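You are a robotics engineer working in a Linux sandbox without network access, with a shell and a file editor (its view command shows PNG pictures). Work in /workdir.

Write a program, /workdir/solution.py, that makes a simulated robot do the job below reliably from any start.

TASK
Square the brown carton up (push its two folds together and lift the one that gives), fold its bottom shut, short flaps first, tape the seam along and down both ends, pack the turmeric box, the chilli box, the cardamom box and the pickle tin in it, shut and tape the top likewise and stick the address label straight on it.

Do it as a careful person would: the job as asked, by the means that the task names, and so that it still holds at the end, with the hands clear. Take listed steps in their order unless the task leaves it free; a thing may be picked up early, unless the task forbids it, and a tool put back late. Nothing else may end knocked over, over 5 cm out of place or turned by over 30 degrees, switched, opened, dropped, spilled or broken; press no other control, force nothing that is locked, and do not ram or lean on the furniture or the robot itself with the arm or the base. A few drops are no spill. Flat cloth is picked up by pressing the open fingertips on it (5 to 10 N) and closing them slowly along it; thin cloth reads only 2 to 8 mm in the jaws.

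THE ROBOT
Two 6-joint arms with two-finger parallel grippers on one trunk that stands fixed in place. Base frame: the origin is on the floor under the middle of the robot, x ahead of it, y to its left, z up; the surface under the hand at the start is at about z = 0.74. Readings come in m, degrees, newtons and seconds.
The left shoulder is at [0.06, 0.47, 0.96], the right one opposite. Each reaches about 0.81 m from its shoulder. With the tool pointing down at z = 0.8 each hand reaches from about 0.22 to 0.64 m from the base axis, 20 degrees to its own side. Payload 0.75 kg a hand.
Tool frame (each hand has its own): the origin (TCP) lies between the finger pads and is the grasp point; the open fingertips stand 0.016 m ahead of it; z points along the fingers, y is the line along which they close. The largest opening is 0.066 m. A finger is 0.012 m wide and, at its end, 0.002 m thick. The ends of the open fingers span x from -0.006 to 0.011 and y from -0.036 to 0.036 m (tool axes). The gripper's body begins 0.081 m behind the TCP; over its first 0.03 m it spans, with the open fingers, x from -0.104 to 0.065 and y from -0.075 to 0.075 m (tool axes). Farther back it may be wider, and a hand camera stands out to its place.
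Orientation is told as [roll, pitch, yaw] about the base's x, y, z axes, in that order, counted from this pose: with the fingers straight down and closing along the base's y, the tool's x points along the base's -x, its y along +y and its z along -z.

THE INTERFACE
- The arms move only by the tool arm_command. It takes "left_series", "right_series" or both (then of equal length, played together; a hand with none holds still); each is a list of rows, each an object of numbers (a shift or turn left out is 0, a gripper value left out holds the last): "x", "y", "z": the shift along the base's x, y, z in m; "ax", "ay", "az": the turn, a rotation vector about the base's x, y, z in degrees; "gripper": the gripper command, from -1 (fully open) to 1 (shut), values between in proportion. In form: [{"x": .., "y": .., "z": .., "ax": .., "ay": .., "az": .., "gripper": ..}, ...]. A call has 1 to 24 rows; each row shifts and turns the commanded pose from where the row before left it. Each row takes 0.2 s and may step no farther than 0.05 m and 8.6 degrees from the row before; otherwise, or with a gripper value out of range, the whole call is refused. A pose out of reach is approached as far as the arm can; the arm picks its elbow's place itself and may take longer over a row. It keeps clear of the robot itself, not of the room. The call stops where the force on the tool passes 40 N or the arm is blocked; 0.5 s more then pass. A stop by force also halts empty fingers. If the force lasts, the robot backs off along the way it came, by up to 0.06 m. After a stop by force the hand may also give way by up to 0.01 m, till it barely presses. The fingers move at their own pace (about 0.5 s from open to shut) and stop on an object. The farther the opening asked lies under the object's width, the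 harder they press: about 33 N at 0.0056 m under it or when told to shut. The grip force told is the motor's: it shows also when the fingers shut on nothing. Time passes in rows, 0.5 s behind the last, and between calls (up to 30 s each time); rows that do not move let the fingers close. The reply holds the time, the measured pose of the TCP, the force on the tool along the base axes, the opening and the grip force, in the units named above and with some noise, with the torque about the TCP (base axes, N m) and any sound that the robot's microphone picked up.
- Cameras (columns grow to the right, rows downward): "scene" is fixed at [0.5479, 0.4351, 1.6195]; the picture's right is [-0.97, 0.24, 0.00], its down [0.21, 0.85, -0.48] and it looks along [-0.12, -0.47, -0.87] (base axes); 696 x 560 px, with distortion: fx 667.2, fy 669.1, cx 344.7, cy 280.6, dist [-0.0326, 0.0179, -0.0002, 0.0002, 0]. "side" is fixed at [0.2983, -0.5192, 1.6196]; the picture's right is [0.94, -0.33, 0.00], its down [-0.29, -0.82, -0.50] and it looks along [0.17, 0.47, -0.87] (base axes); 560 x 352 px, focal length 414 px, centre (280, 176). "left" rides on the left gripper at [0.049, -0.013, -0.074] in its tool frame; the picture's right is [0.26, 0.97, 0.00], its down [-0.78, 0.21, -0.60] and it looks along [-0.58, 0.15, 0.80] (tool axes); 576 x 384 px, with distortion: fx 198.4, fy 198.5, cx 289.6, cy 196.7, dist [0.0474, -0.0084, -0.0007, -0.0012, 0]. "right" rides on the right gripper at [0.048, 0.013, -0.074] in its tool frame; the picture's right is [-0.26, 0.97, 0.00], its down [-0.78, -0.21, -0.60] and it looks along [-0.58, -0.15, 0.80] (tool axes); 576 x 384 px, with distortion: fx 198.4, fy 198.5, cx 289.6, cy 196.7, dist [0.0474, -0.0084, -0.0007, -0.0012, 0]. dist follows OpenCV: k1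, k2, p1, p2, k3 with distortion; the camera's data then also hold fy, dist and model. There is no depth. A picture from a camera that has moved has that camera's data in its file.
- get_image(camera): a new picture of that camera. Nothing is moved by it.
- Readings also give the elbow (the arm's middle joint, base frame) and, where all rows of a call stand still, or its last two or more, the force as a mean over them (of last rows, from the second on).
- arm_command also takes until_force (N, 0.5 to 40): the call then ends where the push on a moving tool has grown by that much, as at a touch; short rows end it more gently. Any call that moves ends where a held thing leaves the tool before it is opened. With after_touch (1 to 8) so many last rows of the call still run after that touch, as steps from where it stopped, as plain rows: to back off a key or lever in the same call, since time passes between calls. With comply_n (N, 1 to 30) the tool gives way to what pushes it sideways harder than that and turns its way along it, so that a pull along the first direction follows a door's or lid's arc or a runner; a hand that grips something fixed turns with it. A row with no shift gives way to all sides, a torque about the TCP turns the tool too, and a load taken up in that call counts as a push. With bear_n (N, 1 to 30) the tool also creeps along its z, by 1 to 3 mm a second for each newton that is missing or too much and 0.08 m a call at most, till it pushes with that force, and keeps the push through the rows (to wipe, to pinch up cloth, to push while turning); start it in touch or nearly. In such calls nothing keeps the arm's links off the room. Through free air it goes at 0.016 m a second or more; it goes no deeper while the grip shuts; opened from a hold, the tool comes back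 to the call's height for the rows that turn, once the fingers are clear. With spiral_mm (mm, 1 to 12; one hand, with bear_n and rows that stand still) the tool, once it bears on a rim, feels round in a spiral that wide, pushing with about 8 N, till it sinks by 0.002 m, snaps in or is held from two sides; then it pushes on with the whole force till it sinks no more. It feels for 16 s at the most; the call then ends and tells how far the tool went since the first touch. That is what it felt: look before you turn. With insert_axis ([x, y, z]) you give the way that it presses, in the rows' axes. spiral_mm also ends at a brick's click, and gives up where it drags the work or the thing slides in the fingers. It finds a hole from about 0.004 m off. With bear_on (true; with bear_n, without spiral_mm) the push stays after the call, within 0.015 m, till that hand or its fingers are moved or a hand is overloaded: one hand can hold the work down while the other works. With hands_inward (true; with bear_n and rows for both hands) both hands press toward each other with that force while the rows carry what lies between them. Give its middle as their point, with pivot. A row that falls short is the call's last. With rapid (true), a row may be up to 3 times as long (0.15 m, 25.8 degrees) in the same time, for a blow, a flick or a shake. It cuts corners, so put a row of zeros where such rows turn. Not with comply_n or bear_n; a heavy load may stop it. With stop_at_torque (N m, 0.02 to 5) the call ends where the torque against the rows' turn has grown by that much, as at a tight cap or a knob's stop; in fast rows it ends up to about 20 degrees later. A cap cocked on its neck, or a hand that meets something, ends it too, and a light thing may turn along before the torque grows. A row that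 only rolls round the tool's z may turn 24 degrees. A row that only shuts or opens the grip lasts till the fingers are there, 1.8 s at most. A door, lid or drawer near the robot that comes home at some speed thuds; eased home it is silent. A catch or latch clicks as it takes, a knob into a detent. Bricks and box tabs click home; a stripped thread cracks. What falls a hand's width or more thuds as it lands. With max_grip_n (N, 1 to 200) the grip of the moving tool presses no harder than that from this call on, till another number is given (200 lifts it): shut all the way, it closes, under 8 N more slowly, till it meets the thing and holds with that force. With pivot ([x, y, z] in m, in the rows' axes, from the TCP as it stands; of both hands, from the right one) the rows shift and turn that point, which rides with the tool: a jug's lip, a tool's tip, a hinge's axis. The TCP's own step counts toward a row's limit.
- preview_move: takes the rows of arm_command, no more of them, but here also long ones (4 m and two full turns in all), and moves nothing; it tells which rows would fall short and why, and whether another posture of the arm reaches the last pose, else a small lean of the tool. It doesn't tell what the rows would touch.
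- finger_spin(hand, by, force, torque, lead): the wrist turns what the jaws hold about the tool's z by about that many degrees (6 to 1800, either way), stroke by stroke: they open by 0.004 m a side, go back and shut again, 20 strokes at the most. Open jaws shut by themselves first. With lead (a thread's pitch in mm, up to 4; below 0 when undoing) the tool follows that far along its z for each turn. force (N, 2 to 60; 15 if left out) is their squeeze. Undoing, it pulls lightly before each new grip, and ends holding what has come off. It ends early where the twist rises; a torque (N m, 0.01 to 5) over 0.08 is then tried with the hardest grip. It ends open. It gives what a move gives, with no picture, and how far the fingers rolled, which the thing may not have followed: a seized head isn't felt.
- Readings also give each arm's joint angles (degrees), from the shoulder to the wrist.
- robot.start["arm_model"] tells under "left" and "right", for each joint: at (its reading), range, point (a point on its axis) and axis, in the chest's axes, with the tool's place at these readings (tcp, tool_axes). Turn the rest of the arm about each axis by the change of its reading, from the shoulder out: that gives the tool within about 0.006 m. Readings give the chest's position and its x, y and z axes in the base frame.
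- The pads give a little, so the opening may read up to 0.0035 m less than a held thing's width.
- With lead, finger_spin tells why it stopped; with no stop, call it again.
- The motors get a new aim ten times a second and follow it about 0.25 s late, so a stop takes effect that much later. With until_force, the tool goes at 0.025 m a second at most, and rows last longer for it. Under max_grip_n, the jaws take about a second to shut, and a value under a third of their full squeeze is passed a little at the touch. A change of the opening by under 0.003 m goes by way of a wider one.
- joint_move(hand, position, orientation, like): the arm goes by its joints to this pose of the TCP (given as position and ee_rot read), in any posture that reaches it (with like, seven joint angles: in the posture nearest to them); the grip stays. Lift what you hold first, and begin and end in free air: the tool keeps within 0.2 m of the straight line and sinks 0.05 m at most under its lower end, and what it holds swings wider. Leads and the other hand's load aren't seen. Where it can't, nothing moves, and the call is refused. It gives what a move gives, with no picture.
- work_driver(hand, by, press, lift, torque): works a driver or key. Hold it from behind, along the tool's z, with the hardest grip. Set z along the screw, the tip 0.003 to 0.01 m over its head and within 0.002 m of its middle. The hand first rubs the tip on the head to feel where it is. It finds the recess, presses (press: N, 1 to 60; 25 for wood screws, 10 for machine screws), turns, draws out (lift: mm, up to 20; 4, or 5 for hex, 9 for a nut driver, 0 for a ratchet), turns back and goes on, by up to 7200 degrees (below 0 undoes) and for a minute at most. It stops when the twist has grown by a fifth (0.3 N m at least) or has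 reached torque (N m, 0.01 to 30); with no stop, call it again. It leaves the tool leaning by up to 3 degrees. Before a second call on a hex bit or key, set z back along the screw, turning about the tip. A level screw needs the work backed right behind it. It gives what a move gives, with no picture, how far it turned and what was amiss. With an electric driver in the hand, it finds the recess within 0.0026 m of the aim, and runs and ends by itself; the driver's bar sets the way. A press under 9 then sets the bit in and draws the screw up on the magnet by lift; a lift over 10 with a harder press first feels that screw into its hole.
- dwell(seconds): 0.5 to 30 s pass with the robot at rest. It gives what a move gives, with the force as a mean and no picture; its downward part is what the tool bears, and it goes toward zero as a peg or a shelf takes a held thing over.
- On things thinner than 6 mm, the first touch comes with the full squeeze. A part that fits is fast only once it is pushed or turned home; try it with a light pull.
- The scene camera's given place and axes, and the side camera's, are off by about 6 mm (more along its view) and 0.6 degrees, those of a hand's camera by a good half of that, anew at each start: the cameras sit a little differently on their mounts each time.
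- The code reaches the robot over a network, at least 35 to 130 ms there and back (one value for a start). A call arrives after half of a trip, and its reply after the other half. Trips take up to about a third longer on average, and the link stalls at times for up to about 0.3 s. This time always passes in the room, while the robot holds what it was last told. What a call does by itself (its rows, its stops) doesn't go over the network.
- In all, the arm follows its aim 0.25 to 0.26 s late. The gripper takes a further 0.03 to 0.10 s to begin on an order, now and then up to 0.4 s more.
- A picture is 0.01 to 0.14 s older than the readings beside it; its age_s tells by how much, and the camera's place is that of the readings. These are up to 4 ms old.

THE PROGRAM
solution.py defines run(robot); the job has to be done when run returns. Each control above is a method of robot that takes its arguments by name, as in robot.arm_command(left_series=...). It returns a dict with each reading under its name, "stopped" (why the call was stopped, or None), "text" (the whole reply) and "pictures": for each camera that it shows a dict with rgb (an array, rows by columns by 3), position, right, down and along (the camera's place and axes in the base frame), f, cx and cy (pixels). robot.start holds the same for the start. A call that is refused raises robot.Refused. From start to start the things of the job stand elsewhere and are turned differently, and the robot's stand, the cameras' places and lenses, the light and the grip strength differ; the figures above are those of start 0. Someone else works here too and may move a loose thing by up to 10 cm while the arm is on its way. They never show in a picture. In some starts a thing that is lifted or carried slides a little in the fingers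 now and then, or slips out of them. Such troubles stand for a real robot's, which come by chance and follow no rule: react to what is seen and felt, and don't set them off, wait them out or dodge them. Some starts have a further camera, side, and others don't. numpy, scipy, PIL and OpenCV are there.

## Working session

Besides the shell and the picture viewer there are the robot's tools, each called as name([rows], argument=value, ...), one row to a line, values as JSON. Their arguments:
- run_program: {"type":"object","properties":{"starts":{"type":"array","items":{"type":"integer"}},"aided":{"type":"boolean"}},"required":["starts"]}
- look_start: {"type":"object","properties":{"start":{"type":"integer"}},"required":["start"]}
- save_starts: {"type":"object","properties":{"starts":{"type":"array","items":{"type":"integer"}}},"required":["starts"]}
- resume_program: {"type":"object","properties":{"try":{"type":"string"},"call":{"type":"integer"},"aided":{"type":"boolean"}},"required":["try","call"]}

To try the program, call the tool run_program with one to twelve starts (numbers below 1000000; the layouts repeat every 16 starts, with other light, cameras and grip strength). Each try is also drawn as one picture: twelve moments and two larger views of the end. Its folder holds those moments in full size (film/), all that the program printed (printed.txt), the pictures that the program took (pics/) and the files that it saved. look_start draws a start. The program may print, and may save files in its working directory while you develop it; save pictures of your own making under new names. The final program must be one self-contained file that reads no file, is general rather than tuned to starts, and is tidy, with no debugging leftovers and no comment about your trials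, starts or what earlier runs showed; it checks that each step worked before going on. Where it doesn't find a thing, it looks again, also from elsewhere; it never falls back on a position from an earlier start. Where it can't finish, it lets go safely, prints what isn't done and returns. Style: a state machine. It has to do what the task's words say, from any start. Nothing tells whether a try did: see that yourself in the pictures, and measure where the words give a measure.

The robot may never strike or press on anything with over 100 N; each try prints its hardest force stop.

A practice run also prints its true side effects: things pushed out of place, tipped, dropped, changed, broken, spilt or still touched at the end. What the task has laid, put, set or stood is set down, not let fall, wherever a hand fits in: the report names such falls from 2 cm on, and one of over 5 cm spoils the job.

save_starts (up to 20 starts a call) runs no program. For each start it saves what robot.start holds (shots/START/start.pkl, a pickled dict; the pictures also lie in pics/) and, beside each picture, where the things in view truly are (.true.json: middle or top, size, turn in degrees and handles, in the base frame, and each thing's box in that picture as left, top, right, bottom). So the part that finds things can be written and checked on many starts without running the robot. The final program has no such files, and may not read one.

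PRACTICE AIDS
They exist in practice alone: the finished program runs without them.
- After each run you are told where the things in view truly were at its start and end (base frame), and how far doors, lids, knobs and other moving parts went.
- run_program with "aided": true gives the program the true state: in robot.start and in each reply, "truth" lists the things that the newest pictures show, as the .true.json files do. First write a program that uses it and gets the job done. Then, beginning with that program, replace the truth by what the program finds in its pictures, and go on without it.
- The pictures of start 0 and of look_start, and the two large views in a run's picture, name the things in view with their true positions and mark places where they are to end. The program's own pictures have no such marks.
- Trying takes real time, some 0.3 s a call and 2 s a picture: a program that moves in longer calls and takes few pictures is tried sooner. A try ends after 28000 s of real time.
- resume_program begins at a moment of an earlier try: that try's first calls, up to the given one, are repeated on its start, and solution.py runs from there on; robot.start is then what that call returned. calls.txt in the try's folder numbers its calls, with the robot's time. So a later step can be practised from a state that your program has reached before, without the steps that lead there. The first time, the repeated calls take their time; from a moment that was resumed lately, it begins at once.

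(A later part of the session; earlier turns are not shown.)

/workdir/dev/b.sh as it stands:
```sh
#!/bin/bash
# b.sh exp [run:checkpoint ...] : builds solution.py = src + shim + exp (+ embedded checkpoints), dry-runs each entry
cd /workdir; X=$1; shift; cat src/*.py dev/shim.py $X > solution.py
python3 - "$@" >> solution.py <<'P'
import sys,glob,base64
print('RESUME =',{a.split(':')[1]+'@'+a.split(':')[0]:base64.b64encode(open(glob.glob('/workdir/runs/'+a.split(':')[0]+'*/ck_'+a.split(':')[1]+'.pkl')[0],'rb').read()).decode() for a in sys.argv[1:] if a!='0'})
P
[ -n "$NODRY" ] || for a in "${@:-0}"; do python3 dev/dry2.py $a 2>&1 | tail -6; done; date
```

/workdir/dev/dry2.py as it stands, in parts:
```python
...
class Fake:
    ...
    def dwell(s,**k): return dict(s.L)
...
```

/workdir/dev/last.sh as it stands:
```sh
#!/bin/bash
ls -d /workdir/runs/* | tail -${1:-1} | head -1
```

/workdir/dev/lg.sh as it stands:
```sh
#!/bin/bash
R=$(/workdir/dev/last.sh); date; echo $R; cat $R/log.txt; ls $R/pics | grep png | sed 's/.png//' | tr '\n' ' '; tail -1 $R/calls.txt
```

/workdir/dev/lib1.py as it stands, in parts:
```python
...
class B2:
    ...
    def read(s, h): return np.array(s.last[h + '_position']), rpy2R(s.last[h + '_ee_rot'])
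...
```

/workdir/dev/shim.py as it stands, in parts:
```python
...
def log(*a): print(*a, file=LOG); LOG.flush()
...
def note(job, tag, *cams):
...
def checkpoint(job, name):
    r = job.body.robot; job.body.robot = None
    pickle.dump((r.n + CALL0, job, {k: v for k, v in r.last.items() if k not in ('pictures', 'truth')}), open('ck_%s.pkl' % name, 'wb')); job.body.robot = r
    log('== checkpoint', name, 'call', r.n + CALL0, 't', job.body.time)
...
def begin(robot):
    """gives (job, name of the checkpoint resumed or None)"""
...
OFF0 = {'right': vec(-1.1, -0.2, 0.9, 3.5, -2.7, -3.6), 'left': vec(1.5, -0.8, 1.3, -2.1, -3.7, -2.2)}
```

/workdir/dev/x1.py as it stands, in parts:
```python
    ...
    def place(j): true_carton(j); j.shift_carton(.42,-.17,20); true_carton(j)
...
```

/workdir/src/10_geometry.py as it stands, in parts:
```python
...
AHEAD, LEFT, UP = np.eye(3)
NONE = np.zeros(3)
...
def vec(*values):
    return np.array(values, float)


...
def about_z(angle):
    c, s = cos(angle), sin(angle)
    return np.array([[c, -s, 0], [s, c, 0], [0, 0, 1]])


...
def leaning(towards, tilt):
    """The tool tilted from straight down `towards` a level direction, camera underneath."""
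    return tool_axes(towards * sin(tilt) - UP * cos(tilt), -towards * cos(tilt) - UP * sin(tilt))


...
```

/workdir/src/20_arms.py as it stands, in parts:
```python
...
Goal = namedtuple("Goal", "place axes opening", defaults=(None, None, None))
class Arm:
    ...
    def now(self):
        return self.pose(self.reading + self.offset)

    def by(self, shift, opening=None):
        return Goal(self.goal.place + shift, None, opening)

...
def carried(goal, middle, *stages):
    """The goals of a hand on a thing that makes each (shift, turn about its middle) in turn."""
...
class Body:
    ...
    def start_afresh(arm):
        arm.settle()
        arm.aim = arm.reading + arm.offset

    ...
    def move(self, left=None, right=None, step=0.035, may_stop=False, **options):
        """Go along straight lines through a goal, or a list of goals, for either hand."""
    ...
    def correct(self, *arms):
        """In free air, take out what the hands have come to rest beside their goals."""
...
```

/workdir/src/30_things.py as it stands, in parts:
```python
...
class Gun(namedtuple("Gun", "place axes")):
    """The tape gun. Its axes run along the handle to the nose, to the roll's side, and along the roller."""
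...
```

```bash
cd /workdir && cat > dev/x2.py <<'P'
G=lambda p,R=None,o=None: Goal(None if p is None else vec(*p),R,o)
yA=0.035; yB=-0.205; yC=-0.375; z0=0.743
RR=lambda a: leaning(LEFT,a); RL=lambda a: leaning(-LEFT,a)
def pre(j):
    b=j.body; X=.446
    b.move(left=[G([.313,yA+0.012,0.86],RL(0),.05),G([.313,yA+0.012,0.79])], right=[G([X,yC-0.015,0.9],RR(18),.05),G([X,yC-0.015,0.79])])
    b.correct(*b.arms)
    b.move(left=[G([.313,yA+0.012,0.75]),G([.313,yA+0.2,0.75]),G([.313,yA+0.18,0.83]),G([X,yA+0.012,0.81],RL(8)),G([X,yA+0.012,0.75]),G([X,yA+0.2,0.75]),G([X-.015,yA+0.006,0.77],RL(18))],step=.02)
    X-=.015
    b.move(left=G([X,yA+0.006,0.742]), right=G([X,yC-0.012,0.745]),step=.01)
def sq(j):
    b=j.body; X=.431
    b.move(right=G([X,yC+0.018,0.746]),step=.004); j.note('push','side','right','left')
    for z,o in ((.76,.02),(.775,.02),(.775,.03),(.775,.04),(.775,.05),(.8,.055),(.825,.06)):
        b.move(right=G([X,yC+o,z],RR(18+(z-.745)*270)),step=.005); j.note((z,o),'side')
def run(robot):
    j,ck=begin(robot); ck=ck and ck.split('@')[0]
    if not ck:
        for a in j.body.arms: a.offset=OFF0[a.name]; j.body.start_afresh(a)
        j.gun=Gun(vec(.366,-.539,.769),about_z(10))
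    steps=[('pre',pre),('sq',sq)]
    for n,f in steps[[s[0] for s in steps].index(ck)+1 if ck else 0:]:
        f(j); j.body.move(right=Goal()); checkpoint(j,n)
P
dev/b.sh dev/x2.py; cat dev/lib1.py | head -60
```

```text
dry ok, t 36.8
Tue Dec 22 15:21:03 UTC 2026
OFF = {'right': np.array([-1.1, -0.2, 0.9, 3.5, -2.7, -3.6]), 'left': np.array([1.5, -0.8, 1.3, -2.1, -3.7, -2.2])}
sn = lambda a: np.sin(np.radians(a)); cs = lambda a: np.cos(np.radians(a))
def rv(R): return np.degrees(Rot.from_matrix(R).as_rotvec())
def vr(v): return Rot.from_rotvec(np.radians(v)).as_matrix()
PLAY = np.array([.15, .85, .45, .05, .15, .15])
TIP = np.array([0.002, 0, 0.016])
class B2:
    def __init__(s, robot):
        s.r = robot; s.last = robot.start
        if 'left_position' not in s.last: s.last = robot.dwell(seconds=0.5)
        s.d = {h: np.zeros(6) for h in SH}; s.cmd = {}; s.aim = {}; s.qa = {}; s.pt = {h: TIP for h in SH}
        for h in SH: s.sync(h)
        s.f = open('cmd.txt', 'w')
        if 'RESUME' in globals() and s.last['t'] > 5:
            for h in SH: s.d[h] = np.array(RESUME[h][2]); s.cmd[h] = (np.array(RESUME[h][0]), np.array(RESUME[h][1])); s.aim[h] = (np.array(RESUME[h][3]), np.array(RESUME[h][4])); s.pt[h] = np.array(RESUME[h][5])
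    def save(s):
        print(json.dumps({'t': s.last['t'], **{h: [np.array(x).tolist() for x in (*s.cmd[h], s.d[h], *s.aim[h], s.pt[h])] for h in SH}}), file=s.f, flush=True)
    def J(s, h, *W):
        q0 = s.qa[h]; out = []; R = s.aim[h][1]
        for w in W:
            R = R if w[1] is None else w[1]; q = ik(h, np.array(w[0]) - R @ s.pt[h], R); assert q is not None, ('unreach', h, w[0])
            q = min((q, ik(h, np.array(w[0]) - R @ s.pt[h], R, True)), key=lambda q: np.abs(q - q0).sum())
            n = int(np.abs(q - q0).max() / 6) + 1
            for i in range(1, n + 1):
                p, Ri = fk(h, q0 + (q - q0) * i / n); out.append((p + Ri @ s.pt[h], Ri) + tuple(w[2:]))
            q0 = q
        return out
    def q(s, h):
        q0 = np.delete(s.last[h + '_joint angles'], 2)
        return q0
    def read(s, h): return np.array(s.last[h + '_position']), rpy2R(s.last[h + '_ee_rot'])
    def pose(s, h): return fk(h, s.q(h) + OFF[h])
    def sync(s, h):
        s.cmd[h] = fk(h, s.q(h) + PLAY * s.d[h]); s.aim[h] = s.pose(h); s.qa[h] = s.q(h) + OFF[h]
    def point(s, h):
        p, R = s.pose(h); return p + R @ s.pt[h]
    def goal(s, h):
        p, R = s.aim[h]; return p + R @ s.pt[h], R
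    def show(s, tag='', hands=SH):
        for h in hands:
            p, R = s.pose(h); g, Rc = s.goal(h)
            log(tag, h[0], 't', s.last['t'], s.point(h).round(3), 'err', np.int32(np.round((s.point(h) - g) * 1000)), rv(R @ Rc.T).round(0), 'F', np.int32(s.last[h + '_ft_force']), 'q', np.int32(s.q(h)), 'w', s.last[h + '_gripper_width'], (s.last['stopped'] or '')[:75], [(k, v) for k, v in s.last.items() if k not in KNOWN and not k.startswith(('left', 'right', 'stopped'))] or '')
    def go(s, left=None, right=None, v=0.035, w=7, still=0, tag=None, **kw):
        W = {h: (g if isinstance(g, list) else [g]) for h, g in (('left', left), ('right', right)) if g is not None}
        cur = {h: s.goal(h) for h in W}; rows = {h: [] for h in W}; st = {h: [] for h in W}
        for k in range(max(len(g) for g in W.values())):
            d = {}; n = 1
            for h, g in W.items():
                g = g[k] if k < len(g) else (None, None); p, R = cur[h]
                gp = p if g[0] is None else np.array(g[0], float); gR = R if g[1] is None else g[1]
                a = rv(gR @ R.T); d[h] = (p, R, gp - p, a, g[2] if len(g) > 2 else None); cur[h] = (gp, gR)
                L = np.linalg.norm(gp - p); A = np.linalg.norm(a)
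                n = max(n, int(np.ceil(max(L / v, A / w, (L + np.radians(A) * np.linalg.norm(s.pt[h])) / .04))))
            for h, (p, R, dp, a, g) in d.items():
                for i in range(1, n + 1):
                    Ri = vr(a * i / n) @ R; pi = p + dp * i / n - Ri @ s.pt[h]
                    qs = [q for q in (ik(h, pi, Ri), ik(h, pi, Ri, True)) if q is not None]
                    assert qs, ('unreachable', h, pi)
                    q = min(qs, key=lambda q: np.abs(q - s.qa[h]).sum())
                    if not inlim(q - OFF[h], 0) or np.abs(q - s.qa[h]).max() > 40: log('   LIMIT/JUMP', h, q.round(0))
```

run_program(starts=[0], aided=true)

```text
start 0: the program ran to its end; ended at 34 s after 27 calls; force stops 0; side effects: pa carton is still touched; pa carton right is still touched; pa carton back is still touched; pa carton left is still touched; picture: runs/028_start0/film.png
truly, at the start (base frame, m): brown carton middle [0.446, -0.085, 0.742], turned -90.0 degrees; turmeric box middle [0.313, 0.108, 0.757], turned -90.0 degrees; brown carton inside top [0.401, -0.085, 0.828], turned -90.0 degrees; chilli box middle [0.371, 0.229, 0.757], turned -142.0 degrees; cardamom box middle [0.453, 0.101, 0.755], turned 70.0 degrees; pickle tin middle [0.473, 0.26, 0.761], turned 174.0 degrees; address label middle [0.566, 0.165, 0.815], turned -90.0 degrees; brown carton left bottom flap middle [0.356, -0.05, 0.749], turned to 0.0 degrees (shut 90.0, open 0.0); brown carton front bottom flap middle [0.352, -0.085, 0.742], turned to 0.0 degrees (shut 90.0, open 0.0); brown carton left wall middle [0.446, -0.05, 0.749], turned to 2.0 degrees (shut 90.0, open 0.0); brown carton back bottom flap middle [0.352, -0.255, 0.752], turned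 to 0.0 degrees (shut 90.0, open 0.0); brown carton back wall middle [0.446, -0.255, 0.752], turned to 178.0 degrees (shut 90.0, open 0.0); brown carton left top flap middle [0.536, -0.05, 0.749], turned to 0.0 degrees (shut 90.0, open 0.0); brown carton front top flap middle [0.54, -0.085, 0.742], turned to 0.0 degrees (shut 90.0, open 0.0); brown carton back top flap middle [0.54, -0.255, 0.752], turned to 0.0 degrees (shut 90.0, open 0.0); label feeder middle [0.592, 0.165, 0.777], turned -90.0 degrees
truly, at the end (base frame, m): brown carton middle [0.456, -0.07, 0.767], turned -89.0 degrees; turmeric box middle [0.294, 0.261, 0.757], turned -54.0 degrees; brown carton inside top [0.411, -0.052, 0.852], turned -89.0 degrees; chilli box middle [0.378, 0.264, 0.757], turned -144.0 degrees; cardamom box middle [0.448, 0.255, 0.755], turned 71.0 degrees; pickle tin middle [0.483, 0.313, 0.761], turned 153.0 degrees; address label middle [0.566, 0.165, 0.815], turned -90.0 degrees; brown carton left wall middle [0.456, -0.034, 0.766], turned to 2.1 degrees (shut 90.0, open 0.0); brown carton right wall middle [0.458, -0.269, 0.813], turned to 2.1 degrees (shut 90.0, open 0.0); brown carton left bottom flap middle [0.366, -0.035, 0.766], turned to 0.0 degrees (shut 90.0, open 0.0); brown carton right bottom flap middle [0.368, -0.27, 0.813], turned to -0.0 degrees (shut 90.0, open 0.0); brown carton back wall middle [0.458, -0.233, 0.813], turned to 177.9 degrees (shut 90.0, open 0.0); brown carton left top flap middle [0.546, -0.033, 0.766], turned to 0.0 degrees (shut 90.0, open 0.0); brown carton front bottom flap middle [0.362, -0.071, 0.767], turned to 0.0 degrees (shut 90.0, open 0.0); brown carton right top flap middle [0.548, -0.268, 0.813], turned to -0.0 degrees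 (shut 90.0, open 0.0); brown carton back bottom flap middle [0.364, -0.234, 0.813], turned to 0.0 degrees (shut 90.0, open 0.0)
truly, parts that move: brown carton left bottom flap turns from 90 (shut) to 0 (open) degrees: 0 at the start, 0 to 0 on the way, 0 at the end; brown carton front bottom flap turns from 90 (shut) to 0 (open) degrees: 0 at the start, 0 to 0 on the way, 0 at the end; brown carton left wall turns from 90 (shut) to 0 (open) degrees: 2 at the start, 2 to 2.1 on the way, 2.1 at the end; brown carton back bottom flap turns from 90 (shut) to 0 (open) degrees: 0 at the start, 0 to 0 on the way, 0 at the end; brown carton back wall turns from 90 (shut) to 0 (open) degrees: 178 at the start, 177.9 to 178 on the way, 177.9 at the end; brown carton left top flap turns from 90 (shut) to 0 (open) degrees: 0 at the start, 0 to 0 on the way, 0 at the end; brown carton front top flap turns from 90 (shut) to 0 (open) degrees: 0 at the start, 0 to 0 on the way, 0 at the end; brown carton back top flap turns from 90 (shut) to 0 (open) degrees: 0 at the start, 0 to 0 on the way, 0 at the end
```

```bash
cd /workdir && dev/lg.sh
```

```text
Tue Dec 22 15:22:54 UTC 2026
/workdir/runs/028_start0
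== checkpoint pre call 8 t 21.2
* push call 12 t 23.4  | carton [0.447, -0.08, 0.742] y-90.0 t0 | pe gun [0.455, -0.506, 0.769] y10.0 t0
   l [0.429 0.043 0.743] e [-2  2  1] [0 0 0] F [-9 11 10] q [ 42  49  72  20  50 -54] w 0.0494
   r [ 0.431 -0.373  0.741] e [  0 -16  -5] [ 0  0 -1] F [-6 -9  3] q [   6   29  114   25   40 -104] w 0.0502
* (0.76, 0.02) call 14 t 24.8  | carton [0.449, -0.08, 0.747] y-90.0 t2 | pe gun [0.455, -0.506, 0.769] y10.0 t0
   l [0.43  0.044 0.744] e [-1  3  2] [0 0 0] F [-9 11 10] q [ 42  49  72  20  50 -54] w 0.0497
   r [ 0.433 -0.371  0.757] e [  2 -16  -3] [-1  0 -1] F [ 6 -6 -5] q [   4   27  114   30   43 -109] w 0.0503
* (0.775, 0.02) call 16 t 26.3  | carton [0.449, -0.079, 0.751] y-90.0 t4 | pe gun [0.455, -0.506, 0.769] y10.0 t0
   l [0.431 0.044 0.744] e [0 3 2] [0 0 0] F [-8  9  9] q [ 42  49  72  20  50 -54] w 0.0494
   r [ 0.432 -0.37   0.772] e [  1 -15  -3] [-1  0 -1] F [ 4 -6 -4] q [   2   26  114   34   46 -112] w 0.0498
* (0.775, 0.03) call 18 t 27.3  | carton [0.45, -0.079, 0.751] y-89.0 t4 | pe gun [0.455, -0.506, 0.769] y10.0 t0
   l [0.431 0.044 0.744] e [0 3 2] [0 0 0] F [-8 11 12] q [ 42  49  72  20  50 -54] w 0.0499
   r [ 0.436 -0.37   0.772] e [  5 -25  -3] [-1 -1 -1] F [  0 -12  -1] q [   2   26  114   34   45 -112] w 0.0498
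* (0.775, 0.04) call 20 t 28.4  | carton [0.452, -0.077, 0.751] y-89.0 t4 | pe gun [0.455, -0.506, 0.769] y10.0 t0
   l [0.433 0.046 0.744] e [2 5 2] [0 0 0] F [-8 11 13] q [ 42  49  72  20  50 -54] w 0.0499
   r [ 0.439 -0.369  0.772] e [  8 -34  -3] [-2 -1 -3] F [ -9 -18   2] q [   3   26  114   34   44 -111] w 0.0498
* (0.775, 0.05) call 22 t 29.6  lw=2 | carton [0.454, -0.074, 0.75] y-89.0 t4 | pe gun [0.455, -0.506, 0.769] y10.0 t0
   l [0.435 0.049 0.744] e [4 8 2] [0 0 0] F [-7 11 11] q [ 42  49  72  19  50 -54] w 0.0503
   r [ 0.44  -0.367  0.768] e [  9 -42  -7] [-2 -1 -3] F [ -8 -20   2] q [   3   26  114   34   44 -110] w 0.05
* (0.8, 0.055) call 24 t 31.4  lw=2 | carton [0.456, -0.071, 0.759] y-89.0 t8 | pe gun [0.455, -0.506, 0.769] y10.0 t0
   l [0.437 0.051 0.744] e [ 6 10  2] [0 0 1] F [-6 13 11] q [ 41  49  72  19  50 -54] w 0.05
   r [ 0.443 -0.359  0.797] e [ 12 -39  -3] [-2 -1 -3] F [  7 -18  -1] q [   1   24  114   40   49 -115] w 0.05
* (0.825, 0.06) call 26 t 33.3  lw=2 | carton [0.456, -0.07, 0.767] y-89.0 t12
   l [0.438 0.052 0.744] e [ 7 11  2] [1 0 1] F [-6 12 12] q [ 41  49  72  19  50 -54] w 0.05
   r [ 0.443 -0.352  0.823] e [ 12 -37  -2] [-2 -2 -3] F [  5 -18   0] q [   0   22  114   46   55 -120] w 0.05
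== checkpoint sq call 27 t 34.1
000_left 000_right 000_scene 000_side 014_side 015_right 016_left 018_side 020_side 022_side 024_side 027_side 029_side 031_side 27 34.1 s arm_command
```

```bash
cd /workdir && ls runs; ls dev; for r in 005 006 007 008 009 010 011 012; do echo "== $r"; (cat runs/${r}_start0/log.txt 2>/dev/null || cat runs/${r}_start0/printed.txt) | grep -iE "push|down|lw=|^[0-9]+ " | head -12 | cut -c1-190; done
```

```text
002_start0
003_start0
004_start0
004_start11
004_start3
005_start0
006_start0
007_start0
008_start0
009_start0
010_start0
011_start0
012_start0
013_start0
014_start0
015_start0
016_start0
017_start0
018_start0
019_start0
020_start0
021_start0
022_start0
023_start0
024_start0
025_start0
026_start0
027_start0
028_start0
S.py
b.sh
c1.py
c2.py
c3.py
c4.py
c5.py
cam.py
dl.sh
dry.py
dry2.py
e1.py
e10.py
e11.py
e12.py
e13.py
e14.py
e15.py
e16.py
e2.py
e3.py
e4.py
e5.py
e6.py
e7.py
e8.py
e9.py
last.sh
lg.sh
lib0.py
lib1.py
mk.sh
mont.py
pnp.pkl
pv.sh
shim.py
tail.py
x1.py
x2.py
== 005
down l t 6.1 [0.445 0.053 0.743] err [-1  5  0] [-0.  0.  0.] F [-1  0  2] q [ 45  59  50   2  73 -40] w 0.0499  
down r t 6.1 [ 0.446 -0.391  0.744] err [ 0 -3 -1] [-0. -0.  0.] F [ 0 -1  2] q [ 10  30 110   4  41 -83] w 0.05  
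LOOK down  bbf=0 btf=0 bw=178 fbf=0 ftf=0 lbf=0 ltf=0 lw=2 rbf=0 rtf=0 rw=2 | brown carton [0.446, -0.085, 0.742] yaw -90.0 tilt 0 | red tape gun [0.455, -0.506, 0.769] yaw 10.0 tilt 0 
push l t 7.4 [0.446 0.052 0.742] err [ 0 11 -1] [0. 1. 1.] F [-10  11   2] q [ 45  60  48   2  74 -39] w 0.0497  
push r t 7.4 [ 0.442 -0.38   0.741] err [-4 -3 -4] [-0.  0.  0.] F [-5 -1  2] q [ 11  30 110   4  41 -81] w 0.05  
LOOK push  bbf=0 bw=178 lbf=0 ltf=0 lw=2 rbf=0 rtf=0 rw=2 | brown carton [0.446, -0.085, 0.742] yaw -90.0 tilt 0 | red tape gun [0.455, -0.506, 0.769] yaw 10.0 tilt 0 
10 l t 8.8 [0.446 0.052 0.742] err [ 0 11 -1] [0. 1. 1.] F [-11  13   6] q [ 45  60  48   2  74 -39] w 0.0497  
10 r t 8.8 [ 0.443 -0.373  0.756] err [ -3   0 -10] [-0.  1.  0.] F [ 8  3 -4] q [  8  28 110  16  43 -94] w 0.05  
LOOK 10  bbf=0 bw=178 lbf=0 ltf=0 lw=2 rbf=0 rtf=0 rw=2 | brown carton [0.446, -0.081, 0.742] yaw -90.0 tilt 0 | red tape gun [0.455, -0.506, 0.769] yaw 10.0 tilt 0 
20 l t 10.2 [0.446 0.052 0.742] err [ 0 11 -1] [0. 1. 1.] F [-10  11   5] q [ 45  61  48   2  74 -39] w 0.0498  
20 r t 10.2 [ 0.442 -0.366  0.784] err [ -4   0 -10] [-0.  1.  0.] F [ 5  1 -3] q [   5   25  110   26   49 -103] w 0.05  
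LOOK 20  bbf=0 bw=178 lbf=0 ltf=0 lw=2 rbf=0 rtf=0 rw=2 | brown carton [0.446, -0.081, 0.742] yaw -90.0 tilt 0 | red tape gun [0.455, -0.506, 0.769] yaw 10.0 tilt 0 
== 006
== 007
down     52.8 err [0.7 0.7 9.9] dq [-0.  -0.9 -0.4 -0.1  1.1  0.1] tau [ 0.  -1.1 -0.9  0.  -0.2  0. ] F [1.4, -0.5, 2.1]
== 008
down l t 6.5 [0.444 0.046 0.746] err [-2  2  1] [-0. -0.  0.] F [ 0 -1  2] q [ 42  51  67  15  54 -51] w 0.0499  
down r t 6.5 [ 0.445 -0.392  0.744] err [-1 -2 -1] [-0. -0. -0.] F [2 0 3] q [ 10  29 110   4  41 -83] w 0.05  
LOOK down  bbf=0 btf=0 bw=178 fbf=0 ftf=0 lbf=0 ltf=0 lw=2 rbf=0 rtf=0 rw=2 | brown carton [0.446, -0.085, 0.742] yaw -90.0 tilt 0 | red tape gun [0.455, -0.506, 0.769] yaw 10.0 tilt 0 
push r t 8.1 [ 0.445 -0.376  0.744] err [-1 -1 -2] [ 0. -0.  0.] F [-6 -2  2] q [ 12  30 109   4  41 -81] w 0.05  
LOOK push  bbf=0 bw=178 lbf=0 ltf=0 lw=2 rbf=0 rtf=0 rw=2 | brown carton [0.446, -0.083, 0.742] yaw -90.0 tilt 0 | red tape gun [0.455, -0.506, 0.769] yaw 10.0 tilt 0 
5 l t 9.0 [0.444 0.046 0.746] err [-2  2  1] [-0. -0.  0.] F [ 0 -1  2] q [ 42  51  67  15  54 -51] w 0.0499  
5 r t 9.0 [ 0.447 -0.373  0.753] err [1 0 2] [ 0. -0.  0.] F [ 7  2 -4] q [ 10  28 109  10  42 -87] w 0.05  
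LOOK 5  bbf=0 bw=178 lbf=0 ltf=0 lw=2 rbf=0 rtf=0 rw=2 | brown carton [0.446, -0.078, 0.742] yaw -90.0 tilt 0 | red tape gun [0.455, -0.506, 0.769] yaw 10.0 tilt 0 
10 l t 10.1 [0.443 0.046 0.745] err [-3  2  0] [-0. -0.  0.] F [0 1 3] q [ 42  51  67  15  54 -51] w 0.0499  
10 r t 10.1 [ 0.447 -0.371  0.767] err [1 1 1] [ 0. -0. -0.] F [ 7  1 -5] q [  8  27 110  16  43 -93] w 0.05  
LOOK 10  bw=178 fbf=0 lbf=0 ltf=0 lw=2 rbf=0 rtf=0 rw=2 | brown carton [0.446, -0.078, 0.742] yaw -90.0 tilt 0 | red tape gun [0.455, -0.506, 0.769] yaw 10.0 tilt 0 
20 l t 11.5 [0.443 0.046 0.745] err [-3  2  0] [-0. -0.  0.] F [0 0 2] q [ 42  51  67  15  54 -51] w 0.0499  
== 009
down l t 6.5 [0.444 0.047 0.745] err [-2  3  1] [-0. -0.  0.] F [ 0 -1  2] q [ 42  51  67  16  54 -51] w 0.0499  
down r t 6.5 [ 0.445 -0.391  0.745] err [-1 -1  0] [-0. -0. -0.] F [2 0 3] q [  6  29 111  15  41 -95] w 0.05  
LOOK push  bbf=0 btf=0 bw=178 fbf=0 ftf=0 lbf=0 ltf=0 lw=2 rbf=0 rtf=0 rw=2 | brown carton [0.447, -0.076, 0.742] yaw -90.0 tilt 0 | red tape gun [0.455, -0.506, 0.769] yaw 10.0 tilt 0 
5 l t 10.6 [0.444 0.047 0.743] err [-2  3 -1] [-0. -0.  0.] F [ 4 -3  0] q [ 42  52  67  16  53 -52] w 0.0499  
5 r t 10.6 [ 0.444 -0.366  0.761] err [-2 -1  3] [ 0. -0.  1.] F [ 8  2 -5] q [  7  28 110  21  44 -99] w 0.05  
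LOOK 5  bw=178 fbf=0 lbf=0 ltf=0 lw=2 rbf=0 rtf=0 rw=2 | brown carton [0.447, -0.076, 0.742] yaw -90.0 tilt 0 | red tape gun [0.455, -0.506, 0.769] yaw 10.0 tilt 0 
10 l t 11.9 [0.444 0.047 0.743] err [-2  3 -1] [-0. -0.  0.] F [ 3 -2  0] q [ 42  52  67  16  53 -52] w 0.0499  
10 r t 11.9 [ 0.446 -0.363  0.776] err [ 0 -1  3] [ 0. -0.  0.] F [ 9  1 -4] q [   6   26  111   26   46 -103] w 0.05  
LOOK 10  bw=178 fbf=0 lbf=0 ltf=0 lw=2 rbf=0 rtf=0 rw=2 | brown carton [0.447, -0.076, 0.742] yaw -90.0 tilt 0 | red tape gun [0.455, -0.506, 0.769] yaw 10.0 tilt 0 
20 l t 13.7 [0.444 0.047 0.744] err [-2  3  0] [-0. -0.  0.] F [ 2 -2  0] q [ 42  51  67  16  53 -52] w 0.0499  
20 r t 13.7 [ 0.444 -0.356  0.803] err [-2 -1  2] [ 0. -0. -0.] F [ 5  1 -3] q [   3   24  111   35   52 -111] w 0.05  
LOOK 20  bw=178 fbf=0 lbf=0 ltf=0 lw=2 rbf=0 rtf=0 rw=2 | brown carton [0.447, -0.076, 0.742] yaw -90.0 tilt 0 | red tape gun [0.455, -0.506, 0.769] yaw 10.0 tilt 0 
== 010
down l t 6.5 [0.444 0.043 0.744] err [-2  2  2] [ 0. -0. -0.] F [0 1 6] q [ 41  51  70  22  50 -57] w 0.0504  
down r t 6.5 [ 0.445 -0.388  0.745] err [-1 -1  0] [ 0. -0. -0.] F [1 0 3] q [   3   30  111   25   42 -106] w 0.05  
push l t 8.7 [0.443 0.042 0.744] err [-3  1  2] [ 0.  0. -0.] F [0 1 6] q [ 41  51  70  22  50 -57] w 0.0504  
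push r t 8.7 [ 0.448 -0.374  0.743] err [  2 -17  -3] [-0. -0. -1.] F [-8 -8  3] q [   5   31  110   25   42 -103] w 0.05  
LOOK push  bbf=0 btf=0 bw=178 fbf=0 ftf=0 lbf=0 ltf=0 lw=2 rbf=0 rtf=0 rw=2 | brown carton [0.446, -0.081, 0.742] yaw -90.0 tilt 0 | red tape gun [0.455, -0.506, 0.769] yaw 10.0 tilt 0 
5 l t 9.8 [0.444 0.043 0.744] err [-2  2  2] [0. 0. 0.] F [0 2 6] q [ 41  51  70  22  50 -57] w 0.0505  
5 r t 9.8 [ 0.449 -0.372  0.757] err [  3 -16   0] [-1. -1. -1.] F [ 8 -7 -5] q [   4   29  111   29   43 -108] w 0.05  
LOOK 5  bw=177 fbf=0 lbf=0 ltf=0 lw=2 rbf=0 rtf=0 rw=2 | brown carton [0.446, -0.08, 0.745] yaw -90.0 tilt 1 | red tape gun [0.455, -0.506, 0.769] yaw 10.0 tilt 0 
10 l t 10.9 [0.444 0.043 0.744] err [-2  2  2] [0. 0. 0.] F [-1  1  7] q [ 41  51  70  22  50 -57] w 0.0505  
10 r t 10.9 [ 0.449 -0.372  0.77 ] err [  3 -17  -1] [-1. -1. -1.] F [ 8 -7 -4] q [   2   28  111   33   46 -112] w 0.05  
LOOK 10  bw=175 fbf=0 lbf=0 ltf=0 lw=4 rbf=0 rtf=0 rw=4 | brown carton [0.446, -0.08, 0.747] yaw -90.0 tilt 3 | red tape gun [0.455, -0.506, 0.769] yaw 10.0 tilt 0 
20 l t 12.4 [0.445 0.043 0.744] err [-1  2  2] [0. 0. 0.] F [0 3 7] q [ 41  51  70  22  50 -57] w 0.0506  
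== 011
down l t 9.1 [0.453 0.039 0.758] err [ 7  1 17] [-1. -1.  2.] F [-7  7 18] q [ 34  48  84  68  39 -12] w 0.0  
down r t 9.1 [ 0.445 -0.389  0.744] err [-1 -2 -1] [-0.  0. -0.] F [1 0 2] q [   3   30  111   25   42 -106] w 0.05  
push l t 11.3 [0.453 0.039 0.757] err [ 7  1 16] [-1. -1.  2.] F [-6  6 16] q [ 34  48  84  68  39 -12] w 0.0  
push r t 11.3 [ 0.445 -0.359  0.743] err [-1 -2 -3] [0. 0. 0.] F [-7 -2  3] q [   7   31  110   25   42 -103] w 0.05  
45 r t 14.9 [ 0.447 -0.318  0.861] err [1 1 1] [-0.  0. -1.] F [-4  1  0] q [  -2   24  111   58   68 -127] w 0.05  
LOOK 45  bbf=0 btf=0 bw=178 fbf=0 ftf=0 lbf=0 ltf=0 lw=2 | brown carton [0.446, -0.064, 0.742] yaw -90.0 tilt 0 
90 r t 18.6 [ 0.448 -0.205  0.902] err [ 2 -1 -1] [-0.  0. -1.] F [ 0  0 -4] q [  10   26  110   79   70 -131] w 0.05  
LOOK 90  bbf=0 btf=0 bw=178 fbf=0 ftf=0 lbf=0 ltf=0 lw=2 | brown carton [0.446, -0.064, 0.742] yaw -90.0 tilt 0 
75 r t 20.3 [ 0.448 -0.244  0.899] err [2 2 2] [ 0.  0. -1.] F [1 1 2] q [   4   27  111   76   74 -132] w 0.05  
LOOK 75  bbf=0 btf=0 bw=178 fbf=0 ftf=0 lbf=0 ltf=0 lw=2 | brown carton [0.446, -0.064, 0.742] yaw -90.0 tilt 0 
60 r t 22.0 [ 0.445 -0.283  0.879] err [-1  1 -3] [ 0.  1. -1.] F [0 0 2] q [   0   27  111   70   75 -133] w 0.05  
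LOOK 60  bbf=0 btf=0 bw=178 fbf=0 ftf=0 lbf=0 ltf=0 lw=2 | brown carton [0.446, -0.064, 0.742] yaw -90.0 tilt 0 
== 012
down l t 19.1 [0.444 0.042 0.744] err [-2  1  2] [-1.  0.  0.] F [-1  2  4] q [ 41  51  70  23  49 -58] w 0.05  
down r t 19.1 [ 0.445 -0.388  0.743] err [-1 -1 -2] [-0.  0. -0.] F [-1  0  2] q [   3   30  111   24   43 -105] w 0.05  
push l t 21.2 [0.445 0.042 0.744] err [-1  1  2] [-1.  0.  0.] F [-4  4  7] q [ 41  51  70  23  49 -58] w 0.0504  
push r t 21.2 [ 0.449 -0.375  0.743] err [  3 -18  -3] [-1. -0. -1.] F [-6 -8  3] q [   5   31  110   24   41 -103] w 0.05  
30 r t 24.2 [ 0.45  -0.35   0.824] err [  4 -15   0] [-1. -0. -2.] F [ 0 -6 -1] q [  -2   25  111   48   59 -122] w 0.05  
LOOK 30  bbf=0 bw=149 fbf=0 lbf=0 ltf=0 lw=30 rbf=0 rtf=0 | brown carton [0.447, -0.081, 0.742] yaw -90.0 tilt 0 | red tape gun [0.455, -0.506, 0.769] yaw 10.0 tilt 0 
45 l t 26.1 [0.448 0.042 0.753] err [2 1 8] [-0. -1. -0.] F [ 0  2 13] q [  33   48   86   75   41 -112] w 0.0502  
45 r t 26.1 [ 0.452 -0.322  0.861] err [  6 -12   4] [-0. -0. -2.] F [-6 -6  4] q [  -2   25  110   58   68 -127] w 0.0501  
LOOK 45  bbf=0 btf=0 bw=131 fbf=0 lbf=0 ltf=0 lw=49 rbf=0 rtf=0 | brown carton [0.449, -0.082, 0.748] yaw -90.0 tilt 3 
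75 r t 28.5 [ 0.454 -0.251  0.903] err [ 8 -8  8] [ 1.  0. -2.] F [-4 -4  4] q [   3   27  110   76   75 -132] w 0.0497  
LOOK 75  bbf=0 bw=101 fbf=0 lbf=0 ltf=0 lw=78 rbf=0 rtf=0 rw=78 | brown carton [0.449, -0.084, 0.749] yaw -90.0 tilt 3 
90 l t 30.2 [0.446 0.034 0.766] err [ 0 -7 11] [-1. -1.  0.] F [ 5 -4  8] q [  32   48   88   88   45 -124] w 0.0502  
```

```bash
cd /workdir && python3 dev/mont.py v/a.png 2 1.3 runs/028_start0/pics/015_right.png runs/028_start0/pics/016_left.png; cat dev/mont.py
```

```text
(499, 1498, 3)
#!/usr/bin/env python3
"""mont.py out cols scale files...  (file[:x0,y0,x1,y1])"""
import sys,cv2,numpy as np,os
out,cols,sc=sys.argv[1],int(sys.argv[2]),float(sys.argv[3])
ims=[]
for f in sys.argv[4:]:
    crop=None
    if ':' in f: f,c=f.split(':'); crop=list(map(int,c.split(',')))
    im=cv2.imread(f)
    if crop: im=im[crop[1]:crop[3],crop[0]:crop[2]]
    im=cv2.resize(im,None,fx=sc,fy=sc,interpolation=cv2.INTER_CUBIC if sc>1 else cv2.INTER_AREA)
    g=float(os.environ.get('G',0.8))
    im=(255*(im/255.)**g).astype(np.uint8)
    cv2.putText(im,os.path.basename(f)[:-4],(4,14),0,0.5,(0,255,255),1)
    ims.append(im)
H=max(i.shape[0] for i in ims);W=max(i.shape[1] for i in ims)
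rows=(len(ims)+cols-1)//cols
M=np.zeros((rows*H,cols*W,3),np.uint8)
for k,i in enumerate(ims): M[k//cols*H:k//cols*H+i.shape[0],k%cols*W:k%cols*W+i.shape[1]]=i
cv2.imwrite(out,M); print(M.shape)
```

View /workdir/v/a.png

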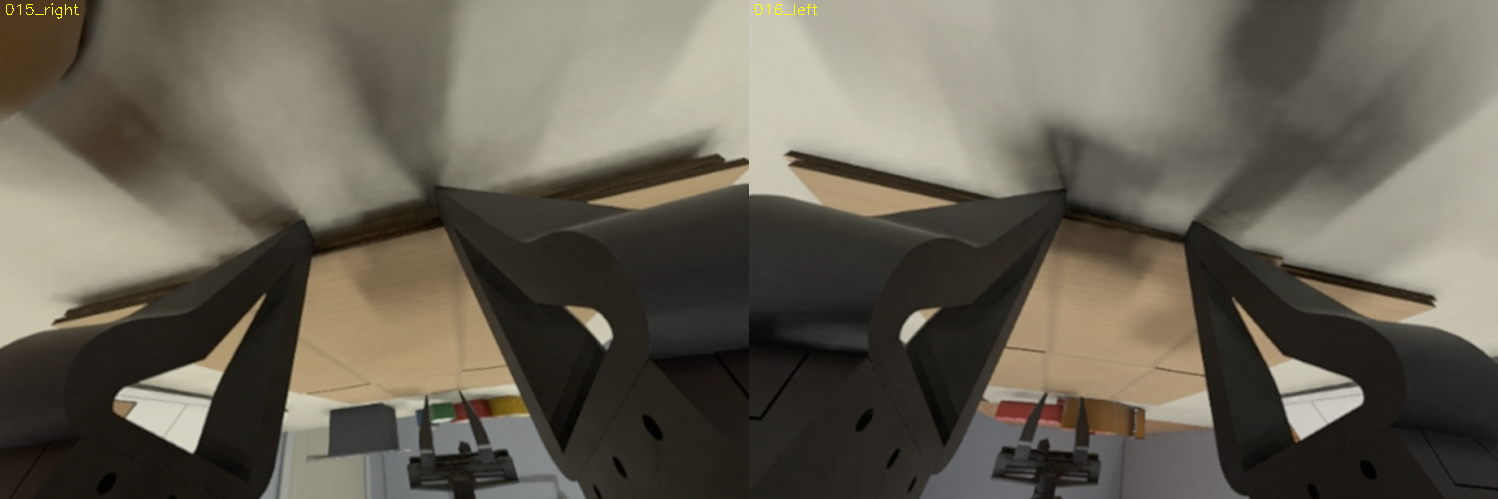

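```bash
cd /workdir && python3 - <<'P'
s=open('dev/x2.py').read()
a=s.index('def sq(j)'); b=s.index('def run')
s=s[:a]+'''def sq(j):
    b=j.body; X=.446
    for lt,lz,rt,rz in ((18,.741,0,.744),(18,.741,18,.7425),(5,.741,18,.7425),(18,.741,18,.748),(18,.741,33,.744),(18,.741,33,.747),(5,.741,33,.747),(18,.741,18,.7425),(18,.741,0,.744)):
        b.move(left=[G([X,yA+0.016,.76],RL(lt)),G([X,yA+0.016,lz]),G([X,yA+0.004,lz])],right=[G([X,yC-0.03,.76],RR(rt)),G([X,yC-.03,rz]),G([X,yC-.014,rz])],step=.008)
        dz=rz-j.right.now.place[2]
        b.move(right=G([X,yC+0.02,rz+dz]),step=.004); j.note(('push',lt,lz,rt,rz))
        b.move(right=G([X,yC+0.022,rz+.022]),step=.004); j.note('lift','side')
        b.move(right=[G([X,yC+0.02,rz]),G([X,yC-.02,rz])],step=.006)
'''+s[b:]
open('dev/x2.py','w').write(s)
P
dev/b.sh dev/x2.py 028:pre
```

```text
resume 028:pre call 8
dry ok, t 114.0
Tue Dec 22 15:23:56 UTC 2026
```

resume_program(try="028_start0", call=8, aided=true)

```text
start 0: the program ran to its end; ended at 107 s after 46 calls; force stops 0; side effects: pa carton back is still touched; picture: runs/029_start0/film.png
truly, at the start (base frame, m): brown carton middle [0.446, -0.085, 0.742], turned -90.0 degrees; turmeric box middle [0.313, 0.108, 0.757], turned -90.0 degrees; brown carton inside top [0.401, -0.085, 0.828], turned -90.0 degrees; chilli box middle [0.371, 0.229, 0.757], turned -142.0 degrees; cardamom box middle [0.453, 0.101, 0.755], turned 70.0 degrees; pickle tin middle [0.473, 0.26, 0.761], turned 174.0 degrees; address label middle [0.566, 0.165, 0.815], turned -90.0 degrees; brown carton left bottom flap middle [0.356, -0.05, 0.749], turned to 0.0 degrees (shut 90.0, open 0.0); brown carton front bottom flap middle [0.352, -0.085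, 0.742], turned to 0.0 degrees (shut 90.0, open 0.0); brown carton left wall middle [0.446, -0.05, 0.749], turned to 2.0 degrees (shut 90.0, open 0.0); brown carton back bottom flap middle [0.352, -0.255, 0.752], turned to 0.0 degrees (shut 90.0, open 0.0); brown carton back wall middle [0.446, -0.255, 0.752], turned to 178.0 degrees (shut 90.0, open 0.0); brown carton left top flap middle [0.536, -0.05, 0.749], turned to 0.0 degrees (shut 90.0, open 0.0); brown carton front top flap middle [0.54, -0.085, 0.742], turned to 0.0 degrees (shut 90.0, open 0.0); brown carton back top flap middle [0.54, -0.255, 0.752], turned to 0.0 degrees (shut 90.0, open 0.0); label feeder middle [0.592, 0.165, 0.777], turned -90.0 degrees
truly, at the end (base frame, m): turmeric box middle [0.294, 0.261, 0.757], turned -54.0 degrees; brown carton inside top [0.407, -0.114, 0.833], turned -88.0 degrees; chilli box middle [0.378, 0.264, 0.757], turned -144.0 degrees; cardamom box middle [0.448, 0.255, 0.755], turned 71.0 degrees; pickle tin middle [0.483, 0.313, 0.761], turned 153.0 degrees; address label middle [0.566, 0.165, 0.815], turned -90.0 degrees; brown carton right wall middle [0.458, -0.314, 0.742], turned to 2.0 degrees (shut 90.0, open 0.0); brown carton right bottom flap middle [0.368, -0.317, 0.742], turned to 0.1 degrees (shut 90.0, open 0.0); brown carton back wall middle [0.457, -0.279, 0.75], turned to 178.0 degrees (shut 90.0, open 0.0); brown carton left wall middle [0.451, -0.075, 0.754], turned to 2.0 degrees (shut 90.0, open 0.0); brown carton back bottom flap middle [0.363, -0.282, 0.75], turned to 0.0 degrees (shut 90.0, open 0.0); brown carton right top flap middle [0.548, -0.311, 0.742], turned to 0.1 degrees (shut 90.0, open 0.0); red tape gun middle [0.455,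 -0.529, 0.769], turned 1.0 degrees; brown carton left top flap middle [0.54, -0.072, 0.754], turned to 0.0 degrees (shut 90.0, open 0.0); brown carton left bottom flap middle [0.361, -0.077, 0.754], turned to 0.0 degrees (shut 90.0, open 0.0); brown carton back top flap middle [0.551, -0.276, 0.75], turned to 0.0 degrees (shut 90.0, open 0.0)
truly, parts that move: brown carton left bottom flap turns from 90 (shut) to 0 (open) degrees: 0 at the start, 0 to 0 on the way, 0 at the end; brown carton front bottom flap turns from 90 (shut) to 0 (open) degrees: 0 at the start, 0 to 0.1 on the way, 0.1 at the end; brown carton left wall turns from 90 (shut) to 0 (open) degrees: 2 at the start, 2 to 2 on the way, 2 at the end; brown carton back bottom flap turns from 90 (shut) to 0 (open) degrees: 0 at the start, 0 to 0 on the way, 0 at the end; brown carton back wall turns from 90 (shut) to 0 (open) degrees: 178 at the start, 178 to 178 on the way, 178 at the end; brown carton left top flap turns from 90 (shut) to 0 (open) degrees: 0 at the start, 0 to 0 on the way, 0 at the end; brown carton front top flap turns from 90 (shut) to 0 (open) degrees: 0 at the start, 0 to 0 on the way, 0 at the end; brown carton back top flap turns from 90 (shut) to 0 (open) degrees: 0 at the start, 0 to 0 on the way, 0 at the end
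```

```bash
cd /workdir && dev/lg.sh | sed 's/| pe gun.*//; s/ q \[.*//'
```

```text
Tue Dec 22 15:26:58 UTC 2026
/workdir/runs/029_start0
* ('push', 18, 0.741, 0, 0.744) call 10 t 26.2 
   l [0.449 0.047 0.744] e [3 8 3] [0 0 1] F [-11  13  10]
   r [ 0.444 -0.372  0.743] e [ -2 -17  -5] [-1  1  0] F [ -8 -10   3]
* lift call 12 t 27.8  | carton [0.445, -0.076, 0.747] y-89.0 t3 
   l [0.449 0.047 0.744] e [3 8 3] [0 0 1] F [-11  14  11]
   r [ 0.446 -0.371  0.762] e [  0 -18  -4] [-1  1  0] F [-1 -8 -4]
* ('push', 18, 0.741, 18, 0.7425) call 15 t 35.5 
   l [0.45  0.048 0.743] e [4 9 2] [1 0 1] F [-10  14  10]
   r [ 0.445 -0.368  0.74 ] e [ -1 -13  -4] [0 0 0] F [-8 -7  5]
* lift call 17 t 37.2  | carton [0.447, -0.075, 0.748] y-89.0 t3 
   l [0.451 0.048 0.744] e [5 9 3] [1 0 1] F [-8 13 11]
   r [ 0.448 -0.367  0.762] e [  2 -14  -2] [0 0 0] F [ 0 -6 -6]
* ('push', 5, 0.741, 18, 0.7425) call 20 t 44.9 
   l [0.45  0.048 0.742] e [4 9 1] [0 0 1] F [-10  12   7]
   r [ 0.444 -0.368  0.74 ] e [ -2 -13  -5] [0 0 0] F [-8 -8  5]
* lift call 22 t 46.5  | carton [0.446, -0.076, 0.748] y-88.0 t3 
   l [0.45  0.049 0.742] e [ 4 10  1] [0 0 1] F [-10  12   9]
   r [ 0.447 -0.368  0.761] e [  1 -15  -4] [0 0 0] F [-1 -8 -5]
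* ('push', 18, 0.741, 18, 0.748) call 25 t 54.1 
   l [0.451 0.048 0.744] e [5 9 3] [0 1 1] F [-9 13 12]
   r [ 0.448 -0.362  0.753] e [ 2 -7  0] [0 0 0] F [-3 -4 -2]
* lift call 27 t 55.6  | carton [0.446, -0.076, 0.742] y-89.0 t0 
   l [0.451 0.048 0.744] e [5 9 3] [0 0 1] F [-9 12 11]
   r [ 0.446 -0.353  0.769] e [ 0  0 -1] [0 0 0] F [ 2 -1 -4]
* ('push', 18, 0.741, 33, 0.744) call 30 t 63.2 
   l [0.45  0.048 0.743] e [4 9 2] [0 0 1] F [-11  13  11]
   r [ 0.446 -0.381  0.743] e [  0 -26   3] [ 0  0 -2] F [ -6 -19  24]
* lift call 32 t 65.2  | carton [0.443, -0.075, 0.747] y-90.0 t2 
   l [0.451 0.049 0.744] e [ 5 10  3] [1 0 1] F [-9 13 12]
   r [ 0.447 -0.367  0.763] e [  1 -14  -3] [ 0  0 -1] F [ 4 -6 -6]
* ('push', 18, 0.741, 33, 0.747) call 35 t 72.8 
   l [0.451 0.047 0.744] e [5 8 3] [0 0 2] F [-12  13  11]
   r [ 0.447 -0.369  0.746] e [  1 -14  -2] [ 0  0 -1] F [ 5 -6 -6]
* lift call 37 t 74.6  | carton [0.443, -0.077, 0.748] y-90.0 t3 
   l [0.451 0.047 0.744] e [5 8 3] [1 0 1] F [-10  14  10]
   r [ 0.447 -0.367  0.767] e [  1 -14  -2] [ 0  0 -1] F [ 4 -5 -5]
* ('push', 5, 0.741, 33, 0.747) call 40 t 82.2 
   l [0.45  0.047 0.742] e [4 8 1] [1 0 1] F [-8 12  8]
   r [ 0.446 -0.369  0.747] e [  0 -14  -2] [-1  0 -1] F [ 5 -7 -4]
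* lift call 42 t 83.8  | carton [0.441, -0.076, 0.742] y-90.0 t0 
   l [0.45  0.047 0.742] e [4 8 1] [1 0 1] F [-7 11  8]
   r [ 0.443 -0.353  0.768] e [-3  0 -1] [0 0 0] F [ 7 -1 -5]
* ('push', 18, 0.741, 18, 0.7425) call 45 t 91.4 
   l [0.45  0.046 0.743] e [4 7 2] [0 1 1] F [-9 11  8]
   r [ 0.453 -0.368  0.746] e [  7 -13   7] [ 0 -1 -1] F [-6 -9 20]
* lift call 47 t 93.4  | carton [0.449, -0.078, 0.745] y-89.0 t1 
   l [0.45  0.046 0.743] e [4 7 2] [0 1 1] F [-8 10 10]
   r [ 0.447 -0.353  0.765] e [1 0 0] [0 0 1] F [ 2  0 -4]
* ('push', 18, 0.741, 0, 0.744) call 50 t 101.2 
   l [0.451 0.047 0.744] e [5 8 3] [0 0 1] F [-11  14  11]
   r [ 0.449 -0.366  0.746] e [  3 -11   3] [0 0 0] F [-5 -7 13]
* lift call 52 t 103.0  | carton [0.455, -0.076, 0.745] y-89.0 t1 
   l [0.452 0.046 0.744] e [6 7 3] [0 0 1] F [-11  13  12]
   r [ 0.443 -0.355  0.763] e [-3 -2 -3] [0 1 1] F [-2 -1 -5]
== checkpoint sq call 54 t 106.6
017_side 024_side 030_side 037_side 043_side 050_side 056_side 063_side 069_side 54 106.6 s arm_command
```

```bash
cd /workdir && python3 - <<'P'
s=open('dev/x2.py').read()
a=s.index('def sq(j)'); b=s.index('def run')
s=s[:a]+'''def sq(j):
    b=j.body; X=.446; r=j.right
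    b.move(left=[G([X,yA+0.02,.76],RL(18)),G([X,yA+0.02,.742])],right=[G([X,yC-.012,.755]),G([X,yC-.012,.744]),G([X,yC+.016,.745])],step=.008)
    for h in (.7455,.7425,.7445,.7435,.7415):
        b.move(right=[G([X,yC+0.004,.748],RR(18)),G([X,yC+0.004,.765]),G([X,yC+0.004,.752])],step=.008)
        for i in range(6):
            d=r.now.place[2]-h
            if d<.0005: break
            b.move(right=r.by(-UP*max(d*.7,.0007)),step=.004)
        log('h',h,r.now.place,i); g0=r.goal
        b.move(right=carried(r.goal,r.shoulder,(NONE,UP*4.5)),step=.004); j.note('push'); g=r.goal
        b.move(right=r.by(UP*.02),step=.004); b.robot.dwell(seconds=1); th=j.note('lift','side'); log('    LW',th['brown carton left wall']['now'])
        b.move(right=[g,g0],step=.006)
'''+s[b:]
open('dev/x2.py','w').write(s)
P
dev/b.sh dev/x2.py 028:pre
```

```text
resume 028:pre call 8
dry ok, t 84.8
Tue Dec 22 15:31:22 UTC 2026
```

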